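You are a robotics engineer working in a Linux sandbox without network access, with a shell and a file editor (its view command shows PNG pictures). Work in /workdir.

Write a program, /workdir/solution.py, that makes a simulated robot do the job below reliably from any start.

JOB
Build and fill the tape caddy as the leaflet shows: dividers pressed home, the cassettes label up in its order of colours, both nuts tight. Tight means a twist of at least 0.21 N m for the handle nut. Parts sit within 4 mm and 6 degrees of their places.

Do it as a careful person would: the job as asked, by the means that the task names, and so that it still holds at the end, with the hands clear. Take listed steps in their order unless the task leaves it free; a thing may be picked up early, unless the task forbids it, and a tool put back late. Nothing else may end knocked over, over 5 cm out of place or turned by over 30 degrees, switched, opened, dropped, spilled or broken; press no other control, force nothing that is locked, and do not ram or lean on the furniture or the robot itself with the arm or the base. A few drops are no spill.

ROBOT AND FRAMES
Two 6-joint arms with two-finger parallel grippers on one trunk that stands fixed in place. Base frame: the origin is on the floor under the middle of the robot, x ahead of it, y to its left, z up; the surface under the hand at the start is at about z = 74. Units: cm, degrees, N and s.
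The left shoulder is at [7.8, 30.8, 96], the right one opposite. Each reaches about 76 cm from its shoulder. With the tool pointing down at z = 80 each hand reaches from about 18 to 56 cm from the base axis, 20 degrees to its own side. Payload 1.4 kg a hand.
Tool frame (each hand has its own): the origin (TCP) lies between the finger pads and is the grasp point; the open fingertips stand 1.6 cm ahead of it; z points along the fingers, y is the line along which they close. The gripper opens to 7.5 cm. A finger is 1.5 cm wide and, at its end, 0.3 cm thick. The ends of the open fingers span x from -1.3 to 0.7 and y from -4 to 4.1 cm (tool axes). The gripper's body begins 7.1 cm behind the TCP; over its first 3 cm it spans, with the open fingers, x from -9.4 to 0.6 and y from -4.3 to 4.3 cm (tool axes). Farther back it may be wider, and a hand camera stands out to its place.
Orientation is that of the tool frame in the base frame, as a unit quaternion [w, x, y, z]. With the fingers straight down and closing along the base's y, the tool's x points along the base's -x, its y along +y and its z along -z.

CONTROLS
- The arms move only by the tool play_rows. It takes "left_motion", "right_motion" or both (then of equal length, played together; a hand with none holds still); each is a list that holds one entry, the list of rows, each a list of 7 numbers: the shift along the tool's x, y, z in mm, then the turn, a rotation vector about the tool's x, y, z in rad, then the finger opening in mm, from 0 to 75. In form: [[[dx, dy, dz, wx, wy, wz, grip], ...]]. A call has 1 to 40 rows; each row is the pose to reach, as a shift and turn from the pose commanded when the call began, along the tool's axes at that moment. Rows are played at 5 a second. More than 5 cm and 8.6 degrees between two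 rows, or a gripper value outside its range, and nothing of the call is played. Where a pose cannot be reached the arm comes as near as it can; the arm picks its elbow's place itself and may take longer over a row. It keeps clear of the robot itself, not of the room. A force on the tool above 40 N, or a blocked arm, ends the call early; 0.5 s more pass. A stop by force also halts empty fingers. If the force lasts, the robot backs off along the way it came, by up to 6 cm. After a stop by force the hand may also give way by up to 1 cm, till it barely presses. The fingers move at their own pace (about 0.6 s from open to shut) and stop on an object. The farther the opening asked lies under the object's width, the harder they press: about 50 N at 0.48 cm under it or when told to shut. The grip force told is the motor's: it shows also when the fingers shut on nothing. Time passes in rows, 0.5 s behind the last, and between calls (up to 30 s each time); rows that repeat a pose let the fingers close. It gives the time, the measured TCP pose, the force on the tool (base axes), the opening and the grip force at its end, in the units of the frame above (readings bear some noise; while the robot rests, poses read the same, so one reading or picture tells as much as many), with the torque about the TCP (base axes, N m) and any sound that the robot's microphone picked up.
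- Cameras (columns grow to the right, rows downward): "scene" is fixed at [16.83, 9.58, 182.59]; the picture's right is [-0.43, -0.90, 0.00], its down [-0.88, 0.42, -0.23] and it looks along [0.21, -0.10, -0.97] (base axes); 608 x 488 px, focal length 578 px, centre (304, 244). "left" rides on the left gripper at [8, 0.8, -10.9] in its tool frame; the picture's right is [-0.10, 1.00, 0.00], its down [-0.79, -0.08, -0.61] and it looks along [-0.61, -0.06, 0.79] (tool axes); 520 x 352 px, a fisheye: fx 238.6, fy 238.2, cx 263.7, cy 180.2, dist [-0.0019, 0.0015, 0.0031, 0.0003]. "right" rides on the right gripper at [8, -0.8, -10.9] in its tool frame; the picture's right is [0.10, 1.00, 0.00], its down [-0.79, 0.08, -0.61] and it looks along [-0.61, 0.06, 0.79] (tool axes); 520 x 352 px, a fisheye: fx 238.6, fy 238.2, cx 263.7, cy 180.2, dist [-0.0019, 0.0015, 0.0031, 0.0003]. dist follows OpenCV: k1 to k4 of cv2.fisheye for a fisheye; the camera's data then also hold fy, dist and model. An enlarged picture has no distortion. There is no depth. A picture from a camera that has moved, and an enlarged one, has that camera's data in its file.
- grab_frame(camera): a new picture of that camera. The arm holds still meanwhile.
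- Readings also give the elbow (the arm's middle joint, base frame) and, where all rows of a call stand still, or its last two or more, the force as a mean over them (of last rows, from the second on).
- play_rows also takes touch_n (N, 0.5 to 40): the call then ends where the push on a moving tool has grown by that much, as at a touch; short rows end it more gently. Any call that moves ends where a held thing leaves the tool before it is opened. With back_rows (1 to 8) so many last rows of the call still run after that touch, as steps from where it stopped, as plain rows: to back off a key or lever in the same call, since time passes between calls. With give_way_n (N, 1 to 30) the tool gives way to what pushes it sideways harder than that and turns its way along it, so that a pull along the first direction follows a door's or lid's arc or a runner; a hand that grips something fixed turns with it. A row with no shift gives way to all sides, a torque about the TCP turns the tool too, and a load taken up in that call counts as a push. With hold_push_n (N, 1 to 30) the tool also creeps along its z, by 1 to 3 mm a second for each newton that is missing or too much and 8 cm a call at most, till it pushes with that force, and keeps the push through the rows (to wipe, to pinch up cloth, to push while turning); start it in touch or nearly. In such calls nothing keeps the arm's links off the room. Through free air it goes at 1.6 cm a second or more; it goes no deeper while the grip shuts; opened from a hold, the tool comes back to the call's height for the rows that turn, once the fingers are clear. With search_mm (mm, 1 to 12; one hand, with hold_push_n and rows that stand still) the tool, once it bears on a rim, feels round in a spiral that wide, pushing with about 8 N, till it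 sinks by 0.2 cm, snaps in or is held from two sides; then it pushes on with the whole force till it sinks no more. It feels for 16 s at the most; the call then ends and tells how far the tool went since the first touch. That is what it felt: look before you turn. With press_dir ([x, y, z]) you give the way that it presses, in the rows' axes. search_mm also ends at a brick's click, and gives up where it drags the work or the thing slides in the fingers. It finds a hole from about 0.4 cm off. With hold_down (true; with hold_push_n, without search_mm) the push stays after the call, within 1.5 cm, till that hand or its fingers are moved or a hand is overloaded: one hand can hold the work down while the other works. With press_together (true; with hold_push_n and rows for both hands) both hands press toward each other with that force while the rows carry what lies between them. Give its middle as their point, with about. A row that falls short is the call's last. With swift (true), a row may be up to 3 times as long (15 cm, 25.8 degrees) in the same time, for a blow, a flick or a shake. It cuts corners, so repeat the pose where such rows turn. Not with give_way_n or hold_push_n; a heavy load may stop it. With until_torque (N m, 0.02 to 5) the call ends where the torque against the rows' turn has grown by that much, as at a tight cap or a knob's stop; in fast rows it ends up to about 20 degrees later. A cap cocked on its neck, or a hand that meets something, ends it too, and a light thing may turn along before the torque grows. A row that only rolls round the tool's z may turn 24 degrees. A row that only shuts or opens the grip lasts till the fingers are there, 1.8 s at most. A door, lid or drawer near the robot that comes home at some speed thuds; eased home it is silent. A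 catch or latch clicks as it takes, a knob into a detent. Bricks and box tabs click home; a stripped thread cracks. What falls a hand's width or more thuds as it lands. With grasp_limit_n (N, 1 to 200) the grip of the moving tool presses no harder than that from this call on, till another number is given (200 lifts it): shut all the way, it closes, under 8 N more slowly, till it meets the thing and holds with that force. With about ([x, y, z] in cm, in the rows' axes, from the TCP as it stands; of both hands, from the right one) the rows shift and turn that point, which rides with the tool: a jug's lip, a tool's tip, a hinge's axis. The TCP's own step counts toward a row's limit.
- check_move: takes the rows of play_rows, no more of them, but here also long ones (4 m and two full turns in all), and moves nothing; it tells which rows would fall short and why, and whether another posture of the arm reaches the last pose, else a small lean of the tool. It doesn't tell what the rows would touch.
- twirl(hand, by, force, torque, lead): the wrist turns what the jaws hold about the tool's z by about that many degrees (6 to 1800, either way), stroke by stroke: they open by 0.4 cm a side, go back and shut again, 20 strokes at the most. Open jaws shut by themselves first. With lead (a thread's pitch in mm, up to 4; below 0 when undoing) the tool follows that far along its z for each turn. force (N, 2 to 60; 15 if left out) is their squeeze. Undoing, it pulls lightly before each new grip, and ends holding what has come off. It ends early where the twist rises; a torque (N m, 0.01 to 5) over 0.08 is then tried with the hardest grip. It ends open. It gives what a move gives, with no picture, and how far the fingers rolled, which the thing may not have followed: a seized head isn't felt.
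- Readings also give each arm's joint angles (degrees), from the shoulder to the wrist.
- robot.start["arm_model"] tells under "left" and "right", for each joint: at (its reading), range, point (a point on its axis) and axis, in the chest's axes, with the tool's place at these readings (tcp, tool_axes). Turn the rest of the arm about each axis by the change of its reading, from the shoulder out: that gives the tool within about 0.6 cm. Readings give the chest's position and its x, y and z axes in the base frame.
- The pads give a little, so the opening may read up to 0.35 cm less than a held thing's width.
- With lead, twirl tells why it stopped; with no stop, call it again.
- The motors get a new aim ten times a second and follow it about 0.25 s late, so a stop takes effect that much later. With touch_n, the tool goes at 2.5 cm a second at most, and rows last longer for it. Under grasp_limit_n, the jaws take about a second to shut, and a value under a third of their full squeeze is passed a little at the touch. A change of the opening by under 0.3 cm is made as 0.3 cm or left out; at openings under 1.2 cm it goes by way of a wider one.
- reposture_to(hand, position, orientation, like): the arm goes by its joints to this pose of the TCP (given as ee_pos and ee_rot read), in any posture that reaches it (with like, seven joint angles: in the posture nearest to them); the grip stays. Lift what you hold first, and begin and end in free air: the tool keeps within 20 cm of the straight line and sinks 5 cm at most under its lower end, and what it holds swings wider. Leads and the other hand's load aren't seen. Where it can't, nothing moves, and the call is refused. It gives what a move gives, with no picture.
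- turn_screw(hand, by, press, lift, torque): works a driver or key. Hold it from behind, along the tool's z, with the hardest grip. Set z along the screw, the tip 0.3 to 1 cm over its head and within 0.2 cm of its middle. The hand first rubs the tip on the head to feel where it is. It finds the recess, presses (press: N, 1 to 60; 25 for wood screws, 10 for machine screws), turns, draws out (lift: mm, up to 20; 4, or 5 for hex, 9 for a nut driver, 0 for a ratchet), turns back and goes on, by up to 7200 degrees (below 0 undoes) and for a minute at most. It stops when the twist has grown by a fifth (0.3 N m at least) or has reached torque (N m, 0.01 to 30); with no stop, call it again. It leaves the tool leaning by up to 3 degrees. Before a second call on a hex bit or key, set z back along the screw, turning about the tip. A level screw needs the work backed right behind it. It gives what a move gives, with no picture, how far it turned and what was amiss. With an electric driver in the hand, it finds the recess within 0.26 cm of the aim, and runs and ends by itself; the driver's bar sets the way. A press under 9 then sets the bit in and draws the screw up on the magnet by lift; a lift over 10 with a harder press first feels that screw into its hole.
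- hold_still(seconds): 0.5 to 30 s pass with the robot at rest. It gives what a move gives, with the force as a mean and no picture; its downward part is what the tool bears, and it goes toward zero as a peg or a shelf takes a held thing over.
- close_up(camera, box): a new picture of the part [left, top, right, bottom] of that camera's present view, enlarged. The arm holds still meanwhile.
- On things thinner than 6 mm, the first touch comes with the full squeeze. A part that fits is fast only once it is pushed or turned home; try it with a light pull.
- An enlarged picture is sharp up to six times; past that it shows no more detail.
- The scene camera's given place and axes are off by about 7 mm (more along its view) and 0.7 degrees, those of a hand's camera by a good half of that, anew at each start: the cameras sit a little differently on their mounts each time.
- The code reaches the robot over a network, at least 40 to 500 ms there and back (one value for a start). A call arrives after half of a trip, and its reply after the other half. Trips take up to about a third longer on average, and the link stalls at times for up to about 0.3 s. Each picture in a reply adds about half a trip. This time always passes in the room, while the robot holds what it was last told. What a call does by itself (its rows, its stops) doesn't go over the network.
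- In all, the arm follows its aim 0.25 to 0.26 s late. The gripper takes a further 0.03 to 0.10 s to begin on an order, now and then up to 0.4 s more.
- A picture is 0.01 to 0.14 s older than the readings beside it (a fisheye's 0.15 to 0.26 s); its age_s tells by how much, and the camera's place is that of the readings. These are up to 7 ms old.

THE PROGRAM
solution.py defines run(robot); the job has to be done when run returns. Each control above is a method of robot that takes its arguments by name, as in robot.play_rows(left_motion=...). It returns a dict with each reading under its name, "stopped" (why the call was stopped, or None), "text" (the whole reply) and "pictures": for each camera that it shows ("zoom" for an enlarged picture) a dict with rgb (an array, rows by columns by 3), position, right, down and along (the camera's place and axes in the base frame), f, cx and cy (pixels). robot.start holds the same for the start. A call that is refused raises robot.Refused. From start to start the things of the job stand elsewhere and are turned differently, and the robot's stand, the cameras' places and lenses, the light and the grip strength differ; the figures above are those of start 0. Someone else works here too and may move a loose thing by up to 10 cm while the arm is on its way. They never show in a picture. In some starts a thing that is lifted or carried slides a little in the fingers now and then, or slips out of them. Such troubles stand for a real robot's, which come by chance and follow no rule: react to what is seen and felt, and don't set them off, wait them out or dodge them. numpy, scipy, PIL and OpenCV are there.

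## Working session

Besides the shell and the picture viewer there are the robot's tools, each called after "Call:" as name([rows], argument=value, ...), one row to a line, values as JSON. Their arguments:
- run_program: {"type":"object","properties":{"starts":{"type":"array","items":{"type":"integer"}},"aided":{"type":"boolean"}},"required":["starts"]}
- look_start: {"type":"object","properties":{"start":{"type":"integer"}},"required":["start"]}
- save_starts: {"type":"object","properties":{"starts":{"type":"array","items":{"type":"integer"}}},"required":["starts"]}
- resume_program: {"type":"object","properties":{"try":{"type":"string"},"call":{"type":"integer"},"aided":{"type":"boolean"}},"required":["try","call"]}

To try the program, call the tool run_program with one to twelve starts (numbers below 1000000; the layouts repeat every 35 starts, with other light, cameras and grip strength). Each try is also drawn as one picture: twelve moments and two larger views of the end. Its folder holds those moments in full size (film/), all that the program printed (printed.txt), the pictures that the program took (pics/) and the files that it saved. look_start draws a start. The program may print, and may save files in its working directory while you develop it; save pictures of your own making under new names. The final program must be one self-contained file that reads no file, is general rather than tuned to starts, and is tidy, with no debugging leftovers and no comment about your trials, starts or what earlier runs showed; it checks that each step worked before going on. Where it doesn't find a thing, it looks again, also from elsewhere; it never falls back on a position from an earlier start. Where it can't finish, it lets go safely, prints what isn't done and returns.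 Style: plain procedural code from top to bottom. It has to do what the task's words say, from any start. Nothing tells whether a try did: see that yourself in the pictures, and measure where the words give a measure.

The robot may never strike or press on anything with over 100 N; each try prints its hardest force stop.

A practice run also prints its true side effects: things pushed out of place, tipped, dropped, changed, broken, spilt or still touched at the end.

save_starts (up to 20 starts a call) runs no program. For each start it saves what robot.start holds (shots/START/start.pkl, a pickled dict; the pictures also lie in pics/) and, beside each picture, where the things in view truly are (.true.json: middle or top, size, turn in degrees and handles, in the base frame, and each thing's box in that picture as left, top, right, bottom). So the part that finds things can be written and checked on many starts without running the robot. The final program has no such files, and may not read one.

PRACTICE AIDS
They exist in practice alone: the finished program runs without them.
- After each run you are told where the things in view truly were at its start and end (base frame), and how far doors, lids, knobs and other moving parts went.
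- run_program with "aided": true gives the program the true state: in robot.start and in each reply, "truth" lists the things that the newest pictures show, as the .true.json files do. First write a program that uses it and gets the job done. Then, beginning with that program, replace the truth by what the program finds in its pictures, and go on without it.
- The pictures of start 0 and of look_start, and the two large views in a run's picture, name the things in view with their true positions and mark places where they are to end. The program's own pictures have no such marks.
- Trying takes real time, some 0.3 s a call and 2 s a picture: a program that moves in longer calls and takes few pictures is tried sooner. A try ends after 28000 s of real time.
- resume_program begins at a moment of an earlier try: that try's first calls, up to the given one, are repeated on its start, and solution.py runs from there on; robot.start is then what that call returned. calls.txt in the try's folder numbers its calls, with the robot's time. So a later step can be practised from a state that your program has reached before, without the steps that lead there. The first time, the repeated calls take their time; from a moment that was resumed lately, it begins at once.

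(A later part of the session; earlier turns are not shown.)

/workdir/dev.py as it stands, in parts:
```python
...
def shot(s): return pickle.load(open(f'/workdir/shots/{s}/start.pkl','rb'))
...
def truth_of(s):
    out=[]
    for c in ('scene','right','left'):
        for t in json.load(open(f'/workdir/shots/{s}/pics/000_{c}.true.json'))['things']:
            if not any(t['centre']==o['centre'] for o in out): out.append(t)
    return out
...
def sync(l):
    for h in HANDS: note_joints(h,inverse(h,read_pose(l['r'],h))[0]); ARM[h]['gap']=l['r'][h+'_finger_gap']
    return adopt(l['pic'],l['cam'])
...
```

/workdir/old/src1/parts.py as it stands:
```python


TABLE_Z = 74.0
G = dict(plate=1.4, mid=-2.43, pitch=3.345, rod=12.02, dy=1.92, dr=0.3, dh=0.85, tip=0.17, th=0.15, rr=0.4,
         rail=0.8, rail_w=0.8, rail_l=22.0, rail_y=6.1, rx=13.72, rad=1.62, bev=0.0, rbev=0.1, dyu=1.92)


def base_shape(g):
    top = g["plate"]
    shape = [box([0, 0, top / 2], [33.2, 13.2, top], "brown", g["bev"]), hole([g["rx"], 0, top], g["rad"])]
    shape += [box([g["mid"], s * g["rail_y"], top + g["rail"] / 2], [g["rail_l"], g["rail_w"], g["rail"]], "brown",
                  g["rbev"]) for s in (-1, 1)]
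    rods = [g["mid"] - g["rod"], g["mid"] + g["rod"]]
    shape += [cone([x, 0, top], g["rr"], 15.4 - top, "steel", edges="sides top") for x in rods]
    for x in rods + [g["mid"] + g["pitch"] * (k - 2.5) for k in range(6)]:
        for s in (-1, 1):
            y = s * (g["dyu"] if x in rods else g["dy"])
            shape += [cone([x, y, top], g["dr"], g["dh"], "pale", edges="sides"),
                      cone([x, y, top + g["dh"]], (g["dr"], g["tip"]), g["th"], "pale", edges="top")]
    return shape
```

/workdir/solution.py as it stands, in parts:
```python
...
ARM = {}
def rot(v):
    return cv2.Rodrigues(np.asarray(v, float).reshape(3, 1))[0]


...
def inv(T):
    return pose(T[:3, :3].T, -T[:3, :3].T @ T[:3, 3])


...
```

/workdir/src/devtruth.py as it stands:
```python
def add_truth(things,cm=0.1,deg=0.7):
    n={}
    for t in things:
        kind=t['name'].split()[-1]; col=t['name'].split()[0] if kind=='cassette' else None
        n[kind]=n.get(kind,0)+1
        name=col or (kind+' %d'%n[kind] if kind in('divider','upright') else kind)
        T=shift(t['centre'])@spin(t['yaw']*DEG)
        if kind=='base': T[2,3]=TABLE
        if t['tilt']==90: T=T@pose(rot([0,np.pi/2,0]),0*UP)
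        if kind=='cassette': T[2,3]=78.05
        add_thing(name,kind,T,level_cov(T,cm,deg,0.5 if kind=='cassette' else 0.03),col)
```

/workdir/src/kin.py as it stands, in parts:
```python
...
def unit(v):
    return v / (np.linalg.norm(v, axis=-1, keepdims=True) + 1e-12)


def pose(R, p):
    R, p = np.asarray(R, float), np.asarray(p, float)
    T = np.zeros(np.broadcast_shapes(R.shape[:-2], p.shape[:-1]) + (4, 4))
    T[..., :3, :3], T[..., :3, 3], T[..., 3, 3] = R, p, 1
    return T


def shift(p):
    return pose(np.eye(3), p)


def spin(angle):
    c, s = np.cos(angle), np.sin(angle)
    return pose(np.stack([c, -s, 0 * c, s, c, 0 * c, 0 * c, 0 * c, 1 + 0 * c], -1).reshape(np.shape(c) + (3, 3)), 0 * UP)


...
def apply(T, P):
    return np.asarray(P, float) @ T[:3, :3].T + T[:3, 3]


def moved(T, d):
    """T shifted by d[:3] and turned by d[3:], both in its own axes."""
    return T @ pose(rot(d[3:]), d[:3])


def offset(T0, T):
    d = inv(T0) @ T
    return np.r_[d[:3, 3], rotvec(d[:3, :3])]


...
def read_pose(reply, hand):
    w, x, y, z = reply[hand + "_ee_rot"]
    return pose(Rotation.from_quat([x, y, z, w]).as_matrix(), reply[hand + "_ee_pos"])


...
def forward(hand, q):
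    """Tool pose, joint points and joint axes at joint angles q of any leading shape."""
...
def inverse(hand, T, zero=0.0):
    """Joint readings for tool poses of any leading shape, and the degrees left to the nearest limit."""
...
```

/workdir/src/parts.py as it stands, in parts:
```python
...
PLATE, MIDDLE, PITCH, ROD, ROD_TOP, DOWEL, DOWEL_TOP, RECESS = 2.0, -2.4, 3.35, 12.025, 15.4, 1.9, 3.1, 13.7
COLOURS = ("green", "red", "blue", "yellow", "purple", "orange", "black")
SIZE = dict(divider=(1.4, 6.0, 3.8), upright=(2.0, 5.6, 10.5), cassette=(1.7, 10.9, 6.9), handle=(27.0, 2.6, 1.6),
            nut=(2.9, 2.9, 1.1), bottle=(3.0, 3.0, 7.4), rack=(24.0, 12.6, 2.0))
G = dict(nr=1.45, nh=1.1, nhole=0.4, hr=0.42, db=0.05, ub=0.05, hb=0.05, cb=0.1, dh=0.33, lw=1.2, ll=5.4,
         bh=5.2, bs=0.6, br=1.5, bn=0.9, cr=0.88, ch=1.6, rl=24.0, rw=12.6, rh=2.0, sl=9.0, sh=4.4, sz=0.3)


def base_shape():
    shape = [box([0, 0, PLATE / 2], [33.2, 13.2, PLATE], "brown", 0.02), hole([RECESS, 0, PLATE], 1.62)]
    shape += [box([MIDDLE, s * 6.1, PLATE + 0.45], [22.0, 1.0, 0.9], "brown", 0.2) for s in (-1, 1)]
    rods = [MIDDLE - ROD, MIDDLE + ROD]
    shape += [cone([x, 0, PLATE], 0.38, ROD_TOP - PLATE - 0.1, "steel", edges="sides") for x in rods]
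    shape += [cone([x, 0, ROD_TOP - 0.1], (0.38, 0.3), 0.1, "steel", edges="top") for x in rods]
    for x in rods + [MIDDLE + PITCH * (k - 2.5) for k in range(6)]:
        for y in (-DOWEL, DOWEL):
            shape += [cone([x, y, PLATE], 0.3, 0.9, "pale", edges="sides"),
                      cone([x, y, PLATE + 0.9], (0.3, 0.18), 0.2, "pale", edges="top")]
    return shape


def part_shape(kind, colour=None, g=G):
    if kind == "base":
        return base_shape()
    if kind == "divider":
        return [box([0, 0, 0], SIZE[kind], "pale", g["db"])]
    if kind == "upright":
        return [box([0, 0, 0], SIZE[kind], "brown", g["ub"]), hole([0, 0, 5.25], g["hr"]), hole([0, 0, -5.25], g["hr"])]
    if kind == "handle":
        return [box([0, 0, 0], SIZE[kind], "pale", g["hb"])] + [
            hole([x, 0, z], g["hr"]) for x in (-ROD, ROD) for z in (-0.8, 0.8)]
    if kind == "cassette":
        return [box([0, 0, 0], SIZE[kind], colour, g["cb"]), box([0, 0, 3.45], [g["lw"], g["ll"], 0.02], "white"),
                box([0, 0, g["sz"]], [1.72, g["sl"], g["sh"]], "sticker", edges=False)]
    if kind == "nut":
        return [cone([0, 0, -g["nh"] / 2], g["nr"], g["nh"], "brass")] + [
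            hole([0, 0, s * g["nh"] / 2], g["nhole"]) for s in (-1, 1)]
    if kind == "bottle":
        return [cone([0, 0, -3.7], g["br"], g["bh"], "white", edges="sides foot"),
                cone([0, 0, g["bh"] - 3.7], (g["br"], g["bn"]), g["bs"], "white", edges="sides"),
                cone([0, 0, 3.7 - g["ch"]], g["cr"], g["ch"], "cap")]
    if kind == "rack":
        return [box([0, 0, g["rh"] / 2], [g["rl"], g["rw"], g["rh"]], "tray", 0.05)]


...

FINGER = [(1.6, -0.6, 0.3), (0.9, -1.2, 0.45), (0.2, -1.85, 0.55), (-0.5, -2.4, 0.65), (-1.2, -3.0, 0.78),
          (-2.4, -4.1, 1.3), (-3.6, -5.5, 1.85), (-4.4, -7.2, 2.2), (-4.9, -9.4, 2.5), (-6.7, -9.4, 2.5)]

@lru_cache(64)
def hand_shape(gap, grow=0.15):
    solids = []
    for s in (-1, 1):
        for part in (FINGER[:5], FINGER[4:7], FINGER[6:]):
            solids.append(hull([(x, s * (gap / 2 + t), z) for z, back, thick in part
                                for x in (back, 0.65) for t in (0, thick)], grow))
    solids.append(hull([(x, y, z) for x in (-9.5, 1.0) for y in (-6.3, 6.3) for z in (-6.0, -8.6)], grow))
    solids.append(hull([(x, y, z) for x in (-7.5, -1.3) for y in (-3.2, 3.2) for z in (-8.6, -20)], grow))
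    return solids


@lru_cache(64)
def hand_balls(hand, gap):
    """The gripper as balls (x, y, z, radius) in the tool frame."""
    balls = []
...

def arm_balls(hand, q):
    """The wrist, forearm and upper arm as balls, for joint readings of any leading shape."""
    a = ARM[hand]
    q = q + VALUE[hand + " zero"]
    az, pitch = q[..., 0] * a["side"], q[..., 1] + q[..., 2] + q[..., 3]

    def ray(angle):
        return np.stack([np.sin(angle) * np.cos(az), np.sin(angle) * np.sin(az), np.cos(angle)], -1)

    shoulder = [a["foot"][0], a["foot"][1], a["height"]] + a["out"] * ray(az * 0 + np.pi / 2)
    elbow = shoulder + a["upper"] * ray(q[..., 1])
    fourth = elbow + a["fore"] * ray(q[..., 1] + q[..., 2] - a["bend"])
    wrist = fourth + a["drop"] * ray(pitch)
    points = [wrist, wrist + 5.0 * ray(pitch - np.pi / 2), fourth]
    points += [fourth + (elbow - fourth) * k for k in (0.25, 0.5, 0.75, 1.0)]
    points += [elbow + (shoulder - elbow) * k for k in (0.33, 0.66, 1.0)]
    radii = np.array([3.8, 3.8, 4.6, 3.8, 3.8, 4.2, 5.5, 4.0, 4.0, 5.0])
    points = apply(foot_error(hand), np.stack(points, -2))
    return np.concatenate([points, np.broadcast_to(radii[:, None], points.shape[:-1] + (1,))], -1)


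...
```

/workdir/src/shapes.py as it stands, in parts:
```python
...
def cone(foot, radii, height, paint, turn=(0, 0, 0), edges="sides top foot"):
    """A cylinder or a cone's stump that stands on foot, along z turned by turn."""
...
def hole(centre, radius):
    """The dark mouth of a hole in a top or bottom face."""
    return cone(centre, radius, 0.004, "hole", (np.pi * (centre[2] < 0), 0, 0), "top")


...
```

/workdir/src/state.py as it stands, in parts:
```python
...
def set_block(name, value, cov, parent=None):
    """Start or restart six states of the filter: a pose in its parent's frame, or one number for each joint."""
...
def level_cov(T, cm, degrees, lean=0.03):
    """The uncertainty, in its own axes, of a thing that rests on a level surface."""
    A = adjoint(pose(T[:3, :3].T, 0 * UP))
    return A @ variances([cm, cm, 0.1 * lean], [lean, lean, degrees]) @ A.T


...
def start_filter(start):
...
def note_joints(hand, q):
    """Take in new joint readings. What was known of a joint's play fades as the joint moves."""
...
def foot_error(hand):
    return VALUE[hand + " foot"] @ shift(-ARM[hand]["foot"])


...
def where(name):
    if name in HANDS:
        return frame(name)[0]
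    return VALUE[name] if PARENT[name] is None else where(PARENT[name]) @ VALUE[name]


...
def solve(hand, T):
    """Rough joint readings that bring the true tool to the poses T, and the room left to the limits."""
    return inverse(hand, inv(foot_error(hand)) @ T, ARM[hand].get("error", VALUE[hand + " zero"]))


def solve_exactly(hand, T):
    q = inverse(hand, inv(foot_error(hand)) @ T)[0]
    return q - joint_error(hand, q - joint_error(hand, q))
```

```bash
cd /workdir && python - <<'E'
import re
s=open('src/parts.py').read()
a=s.index('SIZE = dict'); b=s.index('def base_shape')
s=s[:a]+'''SIZE = dict(divider=(1.4, 6.0, 3.8), upright=(2.0, 5.6, 10.5), cassette=(1.7, 10.9, 6.9), handle=(27.0, 2.6, 1.6),
            nut=(2.92, 2.92, 1.1), bottle=(3.0, 3.0, 7.4), rack=(23.7, 12.4, 2.4))


'''+s[b:]
a=s.index('def part_shape'); b=s.index('FINGER = [')
s=s[:a]+'''def part_shape(kind, colour=None):
    """A part's solids about its middle; the base has its origin on the table."""
    if kind == "base":
        return base_shape()
    if kind == "divider":
        return [box([0, 0, 0], SIZE[kind], "pale", 0.08)]
    if kind == "upright":
        return [box([0, 0, 0], SIZE[kind], "brown", 0.05), hole([0, 0, 5.25], 0.47), hole([0, 0, -5.25], 0.47)]
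    if kind == "handle":
        return [box([0, 0, 0], SIZE[kind], "pale", 0.08)] + [
            hole([x, 0, z], 0.49) for x in (-ROD, ROD) for z in (-0.8, 0.8)]
    if kind == "cassette":
        return [box([0, 0, 0], SIZE[kind], colour, 0.1), box([0, 0, 3.45], [1.14, 6.25, 0.02], "white"),
                box([0, 0, 0.3], [1.72, 9.0, 4.4], "sticker", edges=False)]
    if kind == "nut":
        return [cone([0, 0, -0.55], 1.47, 1.1, "brass"), hole([0, 0, 0.55], 0.41), hole([0, 0, -0.55], 0.41)]
    if kind == "bottle":
        return [cone([0, 0, -3.7], 1.51, 5.25, "white", edges="sides foot"),
                cone([0, 0, 1.55], (1.51, 0.9), 0.75, "white", edges=""), cone([0, 0, 2.33], 0.88, 1.37, "cap")]
    return [box([0, 0, 0], SIZE[kind], "tray", 0.05)]


def part_blocks(kind):
    """The boxes (pose, half sizes) that stand for a part when paths are checked."""
    if kind != "base":
        return [(np.eye(4), np.array(SIZE[kind]) / 2)]
    boxes = [([0, 0, 1.0], [16.6, 6.6, 1.0])]
    for s in (-1, 1):
        boxes += [([MIDDLE, s * 6.1, 2.45], [11.0, 0.5, 0.45]), ([MIDDLE, s * DOWEL, 2.55], [ROD + 0.3, 0.3, 0.55]),
                  ([MIDDLE + s * ROD, 0, ROD_TOP / 2], [0.45, 0.45, ROD_TOP / 2])]
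    return [(shift(centre), np.array(half)) for centre, half in boxes]


@lru_cache(None)
def part_balls(kind):
    """Points on a part's edges and faces, as balls with no radius."""
    half = np.array(SIZE[kind]) / 2
    grid = np.stack(np.meshgrid(*[np.linspace(-h, h, int(h / 0.55) + 2) for h in half]), -1).reshape(-1, 3)
    grid = grid[np.sum(np.isclose(np.abs(grid), half), 1) >= 2]
    if kind in ("nut", "bottle"):
        grid[:, :2] = unit(grid[:, :2]) * half[0]
    return np.column_stack([grid, np.zeros(len(grid))])


def add_thing(name, kind, T, cov, colour=None):
    THING[name] = dict(kind=kind, colour=colour, shape=part_shape(kind, colour), blocks=part_blocks(kind))
    set_block(name, T, cov)


'''+s[b:]
a=s.index('@lru_cache(64)\ndef hand_balls'); b=s.index('def arm_balls')
s=s[:a]+'''@lru_cache(64)
def hand_balls(hand, gap):
    """The gripper as balls (x, y, z, radius) in the tool frame, with more margin far from the fingertips."""
    balls = []
    for z, back, thick in FINGER:
        for x in np.linspace(back, 0.6, int((0.6 - back) / 1.2) + 2):
            balls += [(x, s * (gap / 2 + t), z, np.clip(-0.05 * (z + 1), 0, 0.25)) for s in (-1, 1) for t in (0, thick)]
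    balls += [(x, y, -7.7, 1.35) for x in np.linspace(-8.5, -0.3, 6) for y in np.linspace(-3.4, 3.4, 5)]
    balls += [(-4.4, 0, z, 3.4) for z in (-10.3, -12.3, -14.3)] + [(-8.2, 0, -9.6, 2.0)]
    side = 0.85 if hand == "left" else -0.85
    balls += [(x, side, -12.1, 1.0) for x in np.linspace(-1, 7, 7)] + [(8.6, side, -11.8, 1.75)]
    return np.array(balls)


'''+s[b:]
open('src/parts.py','w').write(s)
E
cat > src/move.py <<'E'


# ---------------------------------------------------------------- moving without touching

ROOM = {"fixed": [(shift([4, 0, 85]), np.array([12.0, 42.0, 8.0])), (shift([40, 85, 100]), np.array([60.0, 20.0, 60.0]))]}
LINK = {}


def other(hand):
    return HANDS[hand == "left"]


def obstacles(without=()):
    boxes = list(ROOM["fixed"])
    for name, thing in THING.items():
        if name not in without and PARENT[name] not in HANDS:
            T = where(name)
            boxes += [(T @ Tb, half) for Tb, half in thing["blocks"]]
    return boxes


def place_balls(T, balls):
    points = balls[:, :3] @ np.swapaxes(T[..., :3, :3], -1, -2) + T[..., None, :3, 3]
    return np.concatenate([points, np.broadcast_to(balls[:, 3:], points.shape[:-1] + (1,))], -1)


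def box_gap(points, T, half):
    d = np.abs((points - T[:3, 3]) @ T[:3, :3]) - half
    return np.linalg.norm(np.maximum(d, 0), axis=-1) + np.minimum(d.max(-1), 0)


def clearance(balls, boxes, limit=3.0):
    """The least distance, up to limit, from balls (..., n, 4) to the table and the boxes."""
    flat = balls.reshape(-1, 4)
    x, y, low, wide = flat[:, 0], flat[:, 1], flat[:, 2] - flat[:, 3] - limit, flat[:, 3] + limit
    gap = np.minimum(low + limit - TABLE, limit)
    if len(flat):
        left, right = (flat[:, :2] - wide[:, None]).min(0), (flat[:, :2] + wide[:, None]).max(0)
        for T, half in boxes:
            reach, c = np.abs(T[:3, :3]) @ half, T[:3, 3]
            if (c[:2] + reach[:2] > left).all() and (c[:2] - reach[:2] < right).all():
                near = np.flatnonzero((low < c[2] + reach[2]) & (np.abs(y - c[1]) < reach[1] + wide))
                near = near[np.abs(x[near] - c[0]) < reach[0] + wide[near]]
                gap[near] = np.minimum(gap[near], box_gap(flat[near, :3], T, half) - flat[near, 3])
    return gap.reshape(balls.shape[:-1]).min(-1)


def tool_at(hand, q):
    return foot_error(hand) @ forward(hand, q + VALUE[hand + " zero"])[0]


def carried_balls(hand):
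    balls = hand_balls(hand, round(max(ARM[hand]["gap"], ARM[hand]["grip"] / 10), 1))
    held = ARM[hand]["held"]
    return balls if held is None else np.vstack([balls, place_balls(VALUE[held], part_balls(THING[held]["kind"]))])


def bulk(hand, q):
    """A whole arm as a few big balls, to keep the two arms apart."""
    side = 0.85 if hand == "left" else -0.85
    tool = [(0, 0, 0, 3.0), (-2, 3, -4, 4.0), (-2, -3, -4, 4.0), (-7, 3, -7, 4.0), (-7, -3, -7, 4.0),
            (-4.4, 0, -12, 4.5), (3, side, -12, 2.5), (8.6, side, -11.8, 2.5)]
    held = ARM[hand]["held"]
    if held is not None:
        tool += [(*p[:3], 1.0) for p in place_balls(VALUE[held], part_balls(THING[held]["kind"]))[::5]]
    return np.concatenate([place_balls(tool_at(hand, q), np.array(tool)), arm_balls(hand, q)], -2)


def arms_gap(mine, theirs):
    d = np.linalg.norm(mine[..., :, None, :3] - theirs[:, :3], axis=-1) - mine[..., :, None, 3] - theirs[:, 3]
    return d.min((-1, -2))


def posture_gap(hand, q, boxes, limit=3.0):
    """The clearance of an arm, with what it carries, from the room and from the other arm."""
    gap = clearance(np.concatenate([place_balls(tool_at(hand, q), carried_balls(hand)), arm_balls(hand, q)[..., :-2, :]],
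                                   -2), boxes, limit)
    return np.minimum(gap, arms_gap(bulk(hand, q), bulk(other(hand), ARM[other(hand)]["joints"])) - 1.5)


def travel(a, b):
    """About how far the gripper moves between two postures, in cm."""
    return np.linalg.norm((b - a) * [50, 50, 38, 25, 22, 12], axis=-1)


def between(a, b, step):
    n = int(travel(a, b) / step) + 1
    return a + np.outer(np.arange(1, n + 1) / n, b - a)


def find_route(hand, goal):
    """Corner postures of a clear way to the goal posture, or None. The margin may shrink near both ends."""
    start, boxes, rng = ARM[hand]["joints"], obstacles(), np.random.default_rng(0)
    ends = posture_gap(hand, np.array([start, goal]), boxes)

    def clear(corners, margin):
        for step in (6.0, 1.0):
            q = np.vstack([between(a, b, step) for a, b in zip(corners, corners[1:])])
            need = np.minimum(margin, np.minimum(ends[0] - 0.15 + 0.12 * travel(start, q),
                                                 ends[1] - 0.15 + 0.12 * travel(goal, q)))
            if (posture_gap(hand, q, boxes) < need).any():
                return False
        return True

    def above(q, height):
        """A posture higher up, its tool leaning further if the wrist's range asks for it."""
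        T = tool_at(hand, q)
        out = unit((T[:3, 3] - ARM[hand]["foot"]) * [1, 1, 0])
        for lean in np.arange(0, 50, 8) * DEG:
            up, room = solve(hand, pose(rot(lean * np.cross(out, UP)) @ T[:3, :3], T[:3, 3] + height * UP))
            if room > 1:
                return up
        return q + np.array([0, -height / 50, 0, 0, 0, 0])

    low, high = ARM[hand]["range"].T + np.array([[0.05], [-0.05]])
    routes = [[start, goal]]
    routes += [[start, above(start, a), above(goal, b), goal] for a in (0, 4, 9, 15, 22) for b in (0, 4, 9, 15, 22)]
    routes.sort(key=lambda corners: sum(map(travel, corners, corners[1:])))
    for margin in (2.5, 1.2):
        for corners in routes:
            if clear(corners, margin):
                return corners
        for k in range(120):
            first, last = above(start, rng.uniform(0, 18)), above(goal, rng.uniform(0, 18))
            via = (first + last) / 2 + rng.normal([0, -0.2, 0, 0, 0, 0], [0.25, 0.2, 0.3, 0.4, 0.4, 0.4])
            corners = [start, first, np.clip(via, low, high), last, goal]
            if clear(corners, margin):
                return corners
    return None


def take_in(reply):
    for hand in HANDS:
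        note_joints(hand, inverse(hand, read_pose(reply, hand))[0])
        ARM[hand]["gap"] = reply[hand + "_finger_gap"]
    return reply


def cut_short(reply):
    return bool(reply["stopped"]) or any("reach" in key for key in reply)


def play(hand, poses, **options):
    """Play commanded poses as rows, in as many calls as it takes. Gives the last reply."""
    a, poses = ARM[hand], list(poses)
    while True:
        rows = []
        for T in poses[:40]:
            d = offset(a["command"], T)
            if np.linalg.norm(d[3:]) > 2.6:
                break
            rows.append([float(x) for x in (*(10 * d[:3]), *d[3:], a["grip"])])
        reply = take_in(LINK["robot"].play_rows(**{hand + "_motion": [rows]}, **options))
        a["command"], poses = poses[len(rows) - 1], poses[len(rows):]
        if cut_short(reply):
            a["command"] = read_pose(reply, hand)
        if cut_short(reply) or not poses:
            return reply


def rows_through(hand, postures, step):
    """Commanded poses along a fine chain of postures: at most step cm apart, and closer at both ends."""
    T = np.concatenate([ARM[hand]["command"][None], forward(hand, postures)[0]])
    d = inv(T[:-1]) @ T[1:]
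    turn = np.arccos(np.clip((np.trace(d[:, :3, :3], axis1=1, axis2=2) - 1) / 2, -1, 1))
    length = np.r_[0, np.cumsum(np.maximum(np.linalg.norm(d[:, :3, 3], axis=1) / step, turn / (6.5 * DEG)))]
    marks, at = [], 0.0
    while at < length[-1]:
        at += min(1.0, 0.3 + 0.6 * at, 0.25 + 0.4 * (length[-1] - at))
        marks.append(min(np.searchsorted(length, at), len(T) - 1))
    return list(T[marks]) + [T[-1]]


def go(hand, goal):
    """Move to a posture round whatever is in the way. Tells whether it got there."""
    corners = find_route(hand, goal)
    if corners is None:
        return False
    corners[0] = inverse(hand, ARM[hand]["command"])[0]
    chain = np.vstack([between(a, b, 0.25) for a, b in zip(corners, corners[1:])])
    return not cut_short(play(hand, rows_through(hand, chain, 3.0 if ARM[hand]["held"] else 4.2)))


def line(A, B, step, turn=4 * DEG):
    d = offset(A, B)
    n = int(max(np.linalg.norm(d[:3]) / step, np.linalg.norm(d[3:]) / turn)) + 1
    return [moved(A, d * k / n) for k in range(1, n + 1)]


def reading_for(hand, T):
    return forward(hand, solve_exactly(hand, T))[0]


def slide(hand, T, step=1.0, **options):
    """Move the true tool straight to T."""
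    goal = reading_for(hand, T)
    return play(hand, line(ARM[hand]["command"], goal, step) + [goal], **options)


def set_grip(hand, cm, **options):
    ARM[hand]["grip"] = float(np.clip(10 * cm, 0, 75))
    return play(hand, [ARM[hand]["command"]] * 3, **options)
E
cat > src/plan.py <<'E'


# ---------------------------------------------------------------- choosing grasps and regrasps

PAD = np.array([(x, z) for z in np.arange(1.45, -1.6, -0.3) for x in np.arange(0.45, -0.7 - 0.85 * (1.6 - z), -0.3)])
ROUND = ("nut", "bottle")


@lru_cache(None)
def grasps(kind):
    """Tool poses in a part's frame, with the width to grip, the opening to come with and a cost for each."""
    half, found = np.array(SIZE[kind]) / 2, []
    angles = np.arange(72) * 5 * DEG
    for i in ([1] if kind in ROUND else np.flatnonzero(half < 3.5)):
        j, k = (i + 1) % 3, (i + 2) % 3
        face = np.array([half[j], 0.4 if kind in ROUND else half[k]])
        if kind == "bottle":
            face[0] = 2.4
        spots = [np.linspace(-1, 1, min(2 * int(h / 1.6) + 3, 9)) * (h - min(0.9, 0.5 * h)) for h in face]
        if kind == "bottle":
            spots = [np.array([-1.5, -0.6, 0.3]), [0.0]]
        if kind == "nut":
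            spots = [np.array([-0.3, 0.0, 0.3]), [0.0]]
        for sign in ((1,) if kind in ROUND else (1, -1)):
            R = np.zeros((72, 3, 3))
            R[:, i, 1], R[:, j, 2], R[:, k, 2] = sign, np.cos(angles), np.sin(angles)
            R[:, :, 0] = np.cross(R[:, :, 1], R[:, :, 2])
            for u in spots[0]:
                for v in spots[1]:
                    centre = np.zeros(3)
                    centre[j], centre[k] = u, v
                    T = pose(R, centre - 1.0 * R[:, :, 2])
                    pads = place_balls(T, np.column_stack([PAD[:, 0], 0 * PAD[:, 0], PAD[:, 1], 0 * PAD[:, 0]]))
                    inside = (np.abs(pads[..., [j, k]]) < face).all(-1)
                    area = inside.mean(1) * len(PAD) * 0.09
                    middle = (pads[..., :3] * inside[..., None]).sum(1) / np.maximum(inside.sum(1), 1)[:, None]
                    palm = box_gap(place_balls(T, np.array([(x, 0, -5.6, 0) for x in range(-9, 2)]))[..., :3],
                                   np.eye(4), half).min(1)
                    cost = 0.35 / np.maximum(area, 0.3) + 0.03 * np.linalg.norm(middle, axis=1) + 0.25 * (area > 5)
                    cost += 0.6 * (half[i] > 3.2)
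                    ok = (area > 0.55) & (palm > 0.3)
                    found += [(g, 2 * half[i], c) for g, c in zip(T[ok], cost[ok])]
    if kind in ROUND:
        found = [(spin(a) @ g, w, c) for a in np.arange(24) * 15 * DEG for g, w, c in found if g[2, 2] < 0.1 or kind == "bottle"]
    T, width, cost = (np.array(v) for v in zip(*found))
    return T, width, np.minimum(width + (0.85 if kind == "cassette" else 1.5), 7.5), cost


@lru_cache(None)
def rests(kind):
    """The ways a part may be put down on the table, each with a cost for how easily it tips."""
    half = np.array(SIZE[kind]) / 2
    turns = [(0, 0, 0)]
    if kind not in ROUND:
        turns += [(0, np.pi / 2, 0), (0, -np.pi / 2, 0), (np.pi, 0, 0), (np.pi / 2, 0, 0), (-np.pi / 2, 0, 0)]
    found = []
    for turn in turns:
        R = rot(turn)
        extent = np.abs(R) @ half
        slender = extent[2] / extent[:2].min()
        if slender < 6.5:
            found.append((pose(R, UP * (TABLE + extent[2])), 0.04 * slender))
    return found


@lru_cache(None)
def over_table(kind, rest):
    """The grasps that keep the gripper off the table, and its fingers level, when a part rests that way."""
    G, _, opening, _ = grasps(kind)
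    T = rests(kind)[rest][0] @ G
    some = np.flatnonzero((np.abs(T[:, 2, 1]) < 0.1) & (T[:, 2, 2] < 0.1))
    return some[clearance(place_balls(T[some], hand_balls("left", 3.0)), []) > 0.17]


def reach_cost(hand, T, lifts):
    """A cost for tool poses from the arm's room in its joints, here and higher up; infinite where there is none."""
    room = np.min([solve(hand, shift(lift * UP) @ T)[1] for lift in lifts], 0)
    cost = 0.5 * np.clip(1 - room / 16, 0, 1) ** 2 + 0.15 * (1 + T[..., 2, 2]) + 0.6 * (room < 4)
    return np.where(room > 1.5, cost, np.inf)


def crowd_cost(hand, T, opening, lifts, boxes):
    """A cost for tool poses from how near the gripper and the arm come to other things."""
    gap = np.full(len(T), 1.5)
    for lift in lifts:
        for width in np.unique(opening):
            some = np.flatnonzero((opening == width) & (gap > 0.17))
            high = shift(lift * UP) @ T[some]
            balls = np.concatenate([place_balls(high, hand_balls(hand, width)),
                                    arm_balls(hand, solve(hand, high)[0])[..., :5, :]], -2)
            gap[some] = np.minimum(gap[some], clearance(balls + [0, 0, 0, 0], boxes, 1.5))
    return np.where(gap > 0.17, 0.25 * (1 - gap / 1.5) + 0.06 / np.maximum(gap, 0.1), np.inf)


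def free_spots(name, boxes, count):
    """Places on the table, spread out, with the most room round them."""
    x, y = np.meshgrid(np.arange(24, 62, 1.5), np.arange(-48, 48, 1.5))
    P = np.column_stack([x.ravel(), y.ravel(), np.full(x.size, TABLE + 0.5)])
    room = np.min([box_gap(P, T, half) for T, half in boxes], 0)
    edge = P[:, :2] @ ROOM["edge"][:2] - ROOM["edge"][2]
    near = [np.hypot(*(P - ARM[hand]["foot"])[:, :2].T) for hand in HANDS]
    need = np.sort(SIZE[THING[name]["kind"]])[2] / 2
    score = np.minimum(room, 11) - 0.4 * np.maximum(np.minimum(*near) - 42, 0) - 0.04 * np.maximum(np.maximum(*near) - 48, 0)
    score[(room < min(need, 5) + 1.5) | (edge < min(need, 5) + 2.5)] = -np.inf
    spots = []
    for k in range(count):
        shared = 0.5 * np.maximum(np.maximum(*near) - 48, 0) * (k % 3 == 1)
        best = np.argmax(score - shared)
        if np.isfinite(score[best]):
            spots.append(P[best] * [1, 1, 0])
            score -= 6 * np.exp(-np.sum((P - P[best]) ** 2, 1) / 7.0 ** 2)
            score[best] = -np.inf
    return spots


def plan_transfer(name, goals, goal_lifts, goal_cost=None, spots=9):
    """The cheapest chain of picks and puts that brings a part to one of the goal poses.
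    Gives the cost and a list of (hand, grasp index, pose to put the part at, whether that is a goal)."""
    kind, boxes = THING[name]["kind"], obstacles([name])
    G, _, opening, own = grasps(kind)
    pick_lifts = (0.0, 1.5, 3.5)
    places = [dict(T=where(name), lifts=pick_lifts, toll=0.0)] + [dict(T=T, lifts=goal_lifts, toll=0.0) for T in goals]
    for p in places:
        tool = p["T"] @ G
        p["some"] = np.flatnonzero((np.abs(tool[:, 2, 1]) < 0.5) & (tool[:, 2, 2] < 0.25))
    costs, checked = [], set()

    def add_costs(new):
        for p in new:
            tool = p["T"] @ G[p["some"]]
            cost = np.concatenate([reach_cost(hand, tool, p["lifts"][::len(p["lifts"]) - 1]) for hand in HANDS])
            index = np.r_[p["some"], p["some"] + len(G)]
            ok = np.isfinite(cost)
            costs.append([index[ok], cost[ok] + own[index[ok] % len(G)] + 0.5 + p["toll"]])

    def check(k):
        index, cost = costs[k]
        if k > len(goals) and clearance(place_balls(places[k]["T"], part_balls(kind)) + [0, 0, 2, 0] * 0, boxes) < -0.01:
            cost = cost + np.inf
        for h, hand in enumerate(HANDS):
            some = np.flatnonzero((index // len(G) == h) & np.isfinite(cost))
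            g = index[some] % len(G)
            cost[some] += crowd_cost(hand, places[k]["T"] @ G[g], opening[g], places[k]["lifts"], boxes)
            if goal_cost and 0 < k <= len(goals):
                cost[some] += goal_cost(hand, places[k]["T"], G[g])
        costs[k] = [index[np.isfinite(cost)], cost[np.isfinite(cost)]]
        checked.add(k)

    def cheapest():
        row = np.concatenate([np.full(len(c[0]), k) for k, c in enumerate(costs)])
        col, cost = (np.concatenate(v) for v in zip(*costs))
        at, trail, best = np.r_[0.0, np.full(len(costs) - 1, np.inf)], [], (np.inf, [])
        for _ in range(4):
            holding, put = np.full(2 * len(G), np.inf), np.full(len(costs), np.inf)
            np.minimum.at(holding, col, at[row] + cost)
            np.minimum.at(put, row, holding[col] + cost)
            trail.append((at, holding))
            at, k = put, 1 + np.argmin(put[1:len(goals) + 1])
            if put[k] < best[0]:
                total, chain = put[k], []
                for before, held in trail[::-1]:
                    g = costs[k][0][np.argmin(held[costs[k][0]] + costs[k][1])]
                    chain.insert(0, (g, k))
                    k = row[col == g][np.argmin((before[row] + cost)[col == g])]
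                best = (total, chain)
            if at.min() + 1 > best[0]:
                break
        return best

    add_costs(places)
    for k in range(len(places)):
        check(k)
    total, chain = cheapest()
    if total > 3.4 and spots and len(costs[0][0]) and any(len(c[0]) for c in costs[1:]):
        staged = [dict(T=shift(spot) @ spin(yaw) @ T, lifts=pick_lifts[::2], toll=toll + 0.15, some=over_table(kind, r))
                  for spot in free_spots(name, boxes, spots) for r, (T, toll) in enumerate(rests(kind))
                  for yaw in np.arange(0, 360, 20) * DEG]
        staged = [p for p in staged if fits_on_table(kind, p["T"], boxes)]
        places += staged
        add_costs(staged)
        for _ in range(150):
            total, chain = cheapest()
            doubtful = [k for _, k in chain if k not in checked]
            if not doubtful:
                break
            for k in doubtful:
                check(k)
        else:
            total, chain = np.inf, []
    return total, [(HANDS[g // len(G)], g % len(G), places[k]["T"], k <= len(goals)) for g, k in chain]


def fits_on_table(kind, T, boxes):
    points = apply(T, part_balls(kind)[:, :3])
    if (points[:, :2] @ ROOM["edge"][:2] - ROOM["edge"][2]).min() < 1.5:
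        return False
    near = [(Tb, half) for Tb, half in boxes if box_gap(T[:3, 3], Tb, half) < max(SIZE[kind]) / 2 + 4]
    return all(box_gap(points, Tb, half).min() > 1.2 for Tb, half in near)
E
cat >> src/devtruth.py <<'E'
def goal_poses(kind,x):
    z=dict(divider=PLATE+1.9,upright=PLATE+5.25,cassette=PLATE+3.45,handle=PLATE+11.3,nut=ROD_TOP+0.55,bottle=0.8+3.7)[kind]
    yaws=np.arange(24)*15*DEG if kind in ROUND else (0,np.pi)
    G=[where('base')@shift([x,0,z])@spin(a) for a in yaws]
    if kind=='handle': G+=[g@pose(rot([np.pi,0,0]),0*UP) for g in G]
    return G
E
cat > t15.py <<'E'
import os; os.environ['MORE']='move plan'
exec(open('dev.py').read())
d=shot(0); start_filter(d); add_truth(truth_of(0))
T=shift([36.14,31.83,75.2])@pose(where('yellow')[:3,:3],0*UP); add_thing('rack','rack',T,level_cov(T,.1,.5))
for k,p in enumerate(([58.92,-4.25,74.55],[54,28.02,74.55])): add_thing('nut %d'%(k+1),'nut',shift(p),level_cov(shift(p),.1,.01))
ROOM['edge']=np.array([1,0,25.]); ROOM['fixed'].append((shift([74,6,85]),np.array([10,22,14.])))
for kind in SIZE:
    if kind!='rack': t=time.time(); print(kind,len(grasps(kind)[0]),[len(over_table(kind,r)) for r in range(len(rests(kind)))],'%.1f'%(time.time()-t))
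def show(name,x,lifts):
    t=time.time(); kind=THING[name]['kind']
    c,ch=plan_transfer(name,goal_poses(kind,x),lifts)
    print(name,'cost %.2f  %.1fs'%(c,time.time()-t)); T0=where(name)
    for hand,g,T,goal in ch:
        Gs=grasps(kind); f=lambda T:'%s tilt %.0f side %s'%((T@Gs[0][g])[:3,3].round(1),np.degrees(np.arccos(-(T@Gs[0][g])[2,2])),'cam' if (T@Gs[0][g])[2,0]<0 else 'body')
        print('    ',hand,'w',Gs[1][g],f(T0),'->',f(T),'up',T[2,:3].round(1),goal); T0=T
for k in (1,2,3,4): show('divider %d'%k,MIDDLE+PITCH*(k-2.5),(0,1.5,4.5))
show('upright 1',MIDDLE+ROD,(0,5,10,14.5))
show('green',MIDDLE-3*PITCH,(0,2,5))
show('handle',MIDDLE,(0,2,4))
show('nut 1',MIDDLE+ROD,(0,1.5)); show('nut 2',MIDDLE-ROD,(0,1.5)); show('bottle',RECESS,(0,2,3))
E
python t15.py
```

```text
divider 7920 [1344, 360, 360, 1344, 1520, 1520] 0.7
upright 8224 [2686, 558, 558, 2686, 1534, 1534] 0.5
cassette 9472 [2128, 378, 378, 2128, 3170, 3170] 0.7
handle 5196 [332, 332, 638, 638] 0.2
nut 2592 [0] 0.2
bottle 5184 [1560] 0.2Traceback (most recent call last):
  File "/workdir/t15.py", line 16, in <module>
    for k in (1,2,3,4): show('divider %d'%k,MIDDLE+PITCH*(k-2.5),(0,1.5,4.5))
                        ~~~~^^^^^^^^^^^^^^^^^^^^^^^^^^^^^^^^^^^^^^^^^^^^^^^^^
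  File "/workdir/t15.py", line 11, in show
    c,ch=plan_transfer(name,goal_poses(kind,x),lifts)
         ~~~~~~~~~~~~~^^^^^^^^^^^^^^^^^^^^^^^^^^^^^^^
  File "/workdir/src/plan.py", line 187, in plan_transfer
    check(k)
    ~~~~~^^^
  File "/workdir/src/plan.py", line 138, in check
    if k > len(goals) and clearance(place_balls(places[k]["T"], part_balls(kind)) + [0, 0, 2, 0] * 0, boxes) < -0.01:
                                    ~~~~~~~~~~~~~~~~~~~~~~~~~~~~~~~~~~~~~~~~~~~~~~^~~~~~~~~~~~~~~~~~
ValueError: operands could not be broadcast together with shapes (44,4) (0,) 
```

```bash
cd /workdir && python - <<'E'
s=open('src/plan.py').read()
s=s.replace('''        if k > len(goals) and clearance(place_balls(places[k]["T"], part_balls(kind)) + [0, 0, 2, 0] * 0, boxes) < -0.01:
            cost = cost + np.inf
''','')
s=s.replace("0.4 if kind in ROUND","0.7 if kind in ROUND").replace("np.array([-0.3, 0.0, 0.3]), [0.0]]","np.array([0.3, 0.42, 0.55]), [0.0]]").replace("balls + [0, 0, 0, 0]","balls")
open('src/plan.py','w').write(s)
E
python t15.py
```

```text
divider 7920 [1344, 360, 360, 1344, 1520, 1520] 0.7
upright 8224 [2686, 558, 558, 2686, 1534, 1534] 0.5
cassette 9472 [2128, 378, 378, 2128, 3170, 3170] 0.6
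handle 5196 [332, 332, 638, 638] 0.2
nut 2784 [744] 0.1
bottle 5184 [1560] 0.1
divider 1 cost inf  18.3s
divider 2 cost 3.96  5.1s
     right w 3.8 [ 54.4 -38.6  75.9] tilt 35 side body -> [ 44.1 -45.7  77.6] tilt 55 side cam up [0. 1. 0.] False
     right w 1.4 [ 44.3 -47.3  77.8] tilt 35 side body -> [44.2  3.1 79. ] tilt 55 side cam up [0. 0. 1.] True
divider 3 cost 4.03  7.1s
     right w 6.0 [ 31.  -32.6  75.9] tilt 35 side body -> [30.9 12.5 77. ] tilt 55 side cam up [0. 0. 1.] False
     left w 1.4 [31.3 13.6 77.4] tilt 10 side cam -> [44.8 -0.3 79.4] tilt 10 side cam up [0. 0. 1.] True
divider 4 cost 4.67  4.0s
     left w 3.8 [55.2  6.8 75.8] tilt 40 side cam -> [30.9 12.5 79.7] tilt 50 side body up [0. 1. 0.] False
     left w 1.4 [32.7 12.8 77.9] tilt 25 side body -> [44.1 -3.6 79.3] tilt 65 side cam up [0. 0. 1.] True
upright 1 cost 1.44  0.5s
     right w 5.6 [ 44.6 -24.8  79.1] tilt 20 side body -> [ 45.  -11.   81.1] tilt 20 side body up [0. 0. 1.] True
green cost 1.84  0.3s
     left w 1.7 [39.9 29.  81.6] tilt 5 side cam -> [48.3 11.5 83. ] tilt 5 side cam up [0. 0. 1.] True
handle cost 1.83  0.5s
     left w 2.6 [33.  -5.6 76.1] tilt 20 side cam -> [45.   1.7 88.6] tilt 20 side cam up [0. 0. 1.] True
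nut 1 cost 2.52  2.4s
     right w 2.92 [58.3 -4.2 75.9] tilt 35 side cam -> [ 44.6 -10.2  91.3] tilt 35 side cam up [0. 0. 1.] True
nut 2 cost 2.15  2.6s
     left w 2.92 [54.  28.  75.8] tilt 0 side cam -> [45.  13.4 91.2] tilt 0 side cam up [0. 0. 1.] True
bottle cost 1.38  2.1s
     right w 3.0 [ 31.7 -24.1  78.1] tilt 5 side body -> [ 45.1 -14.7  78.9] tilt 5 side body up [0. 0. 1.] True
```

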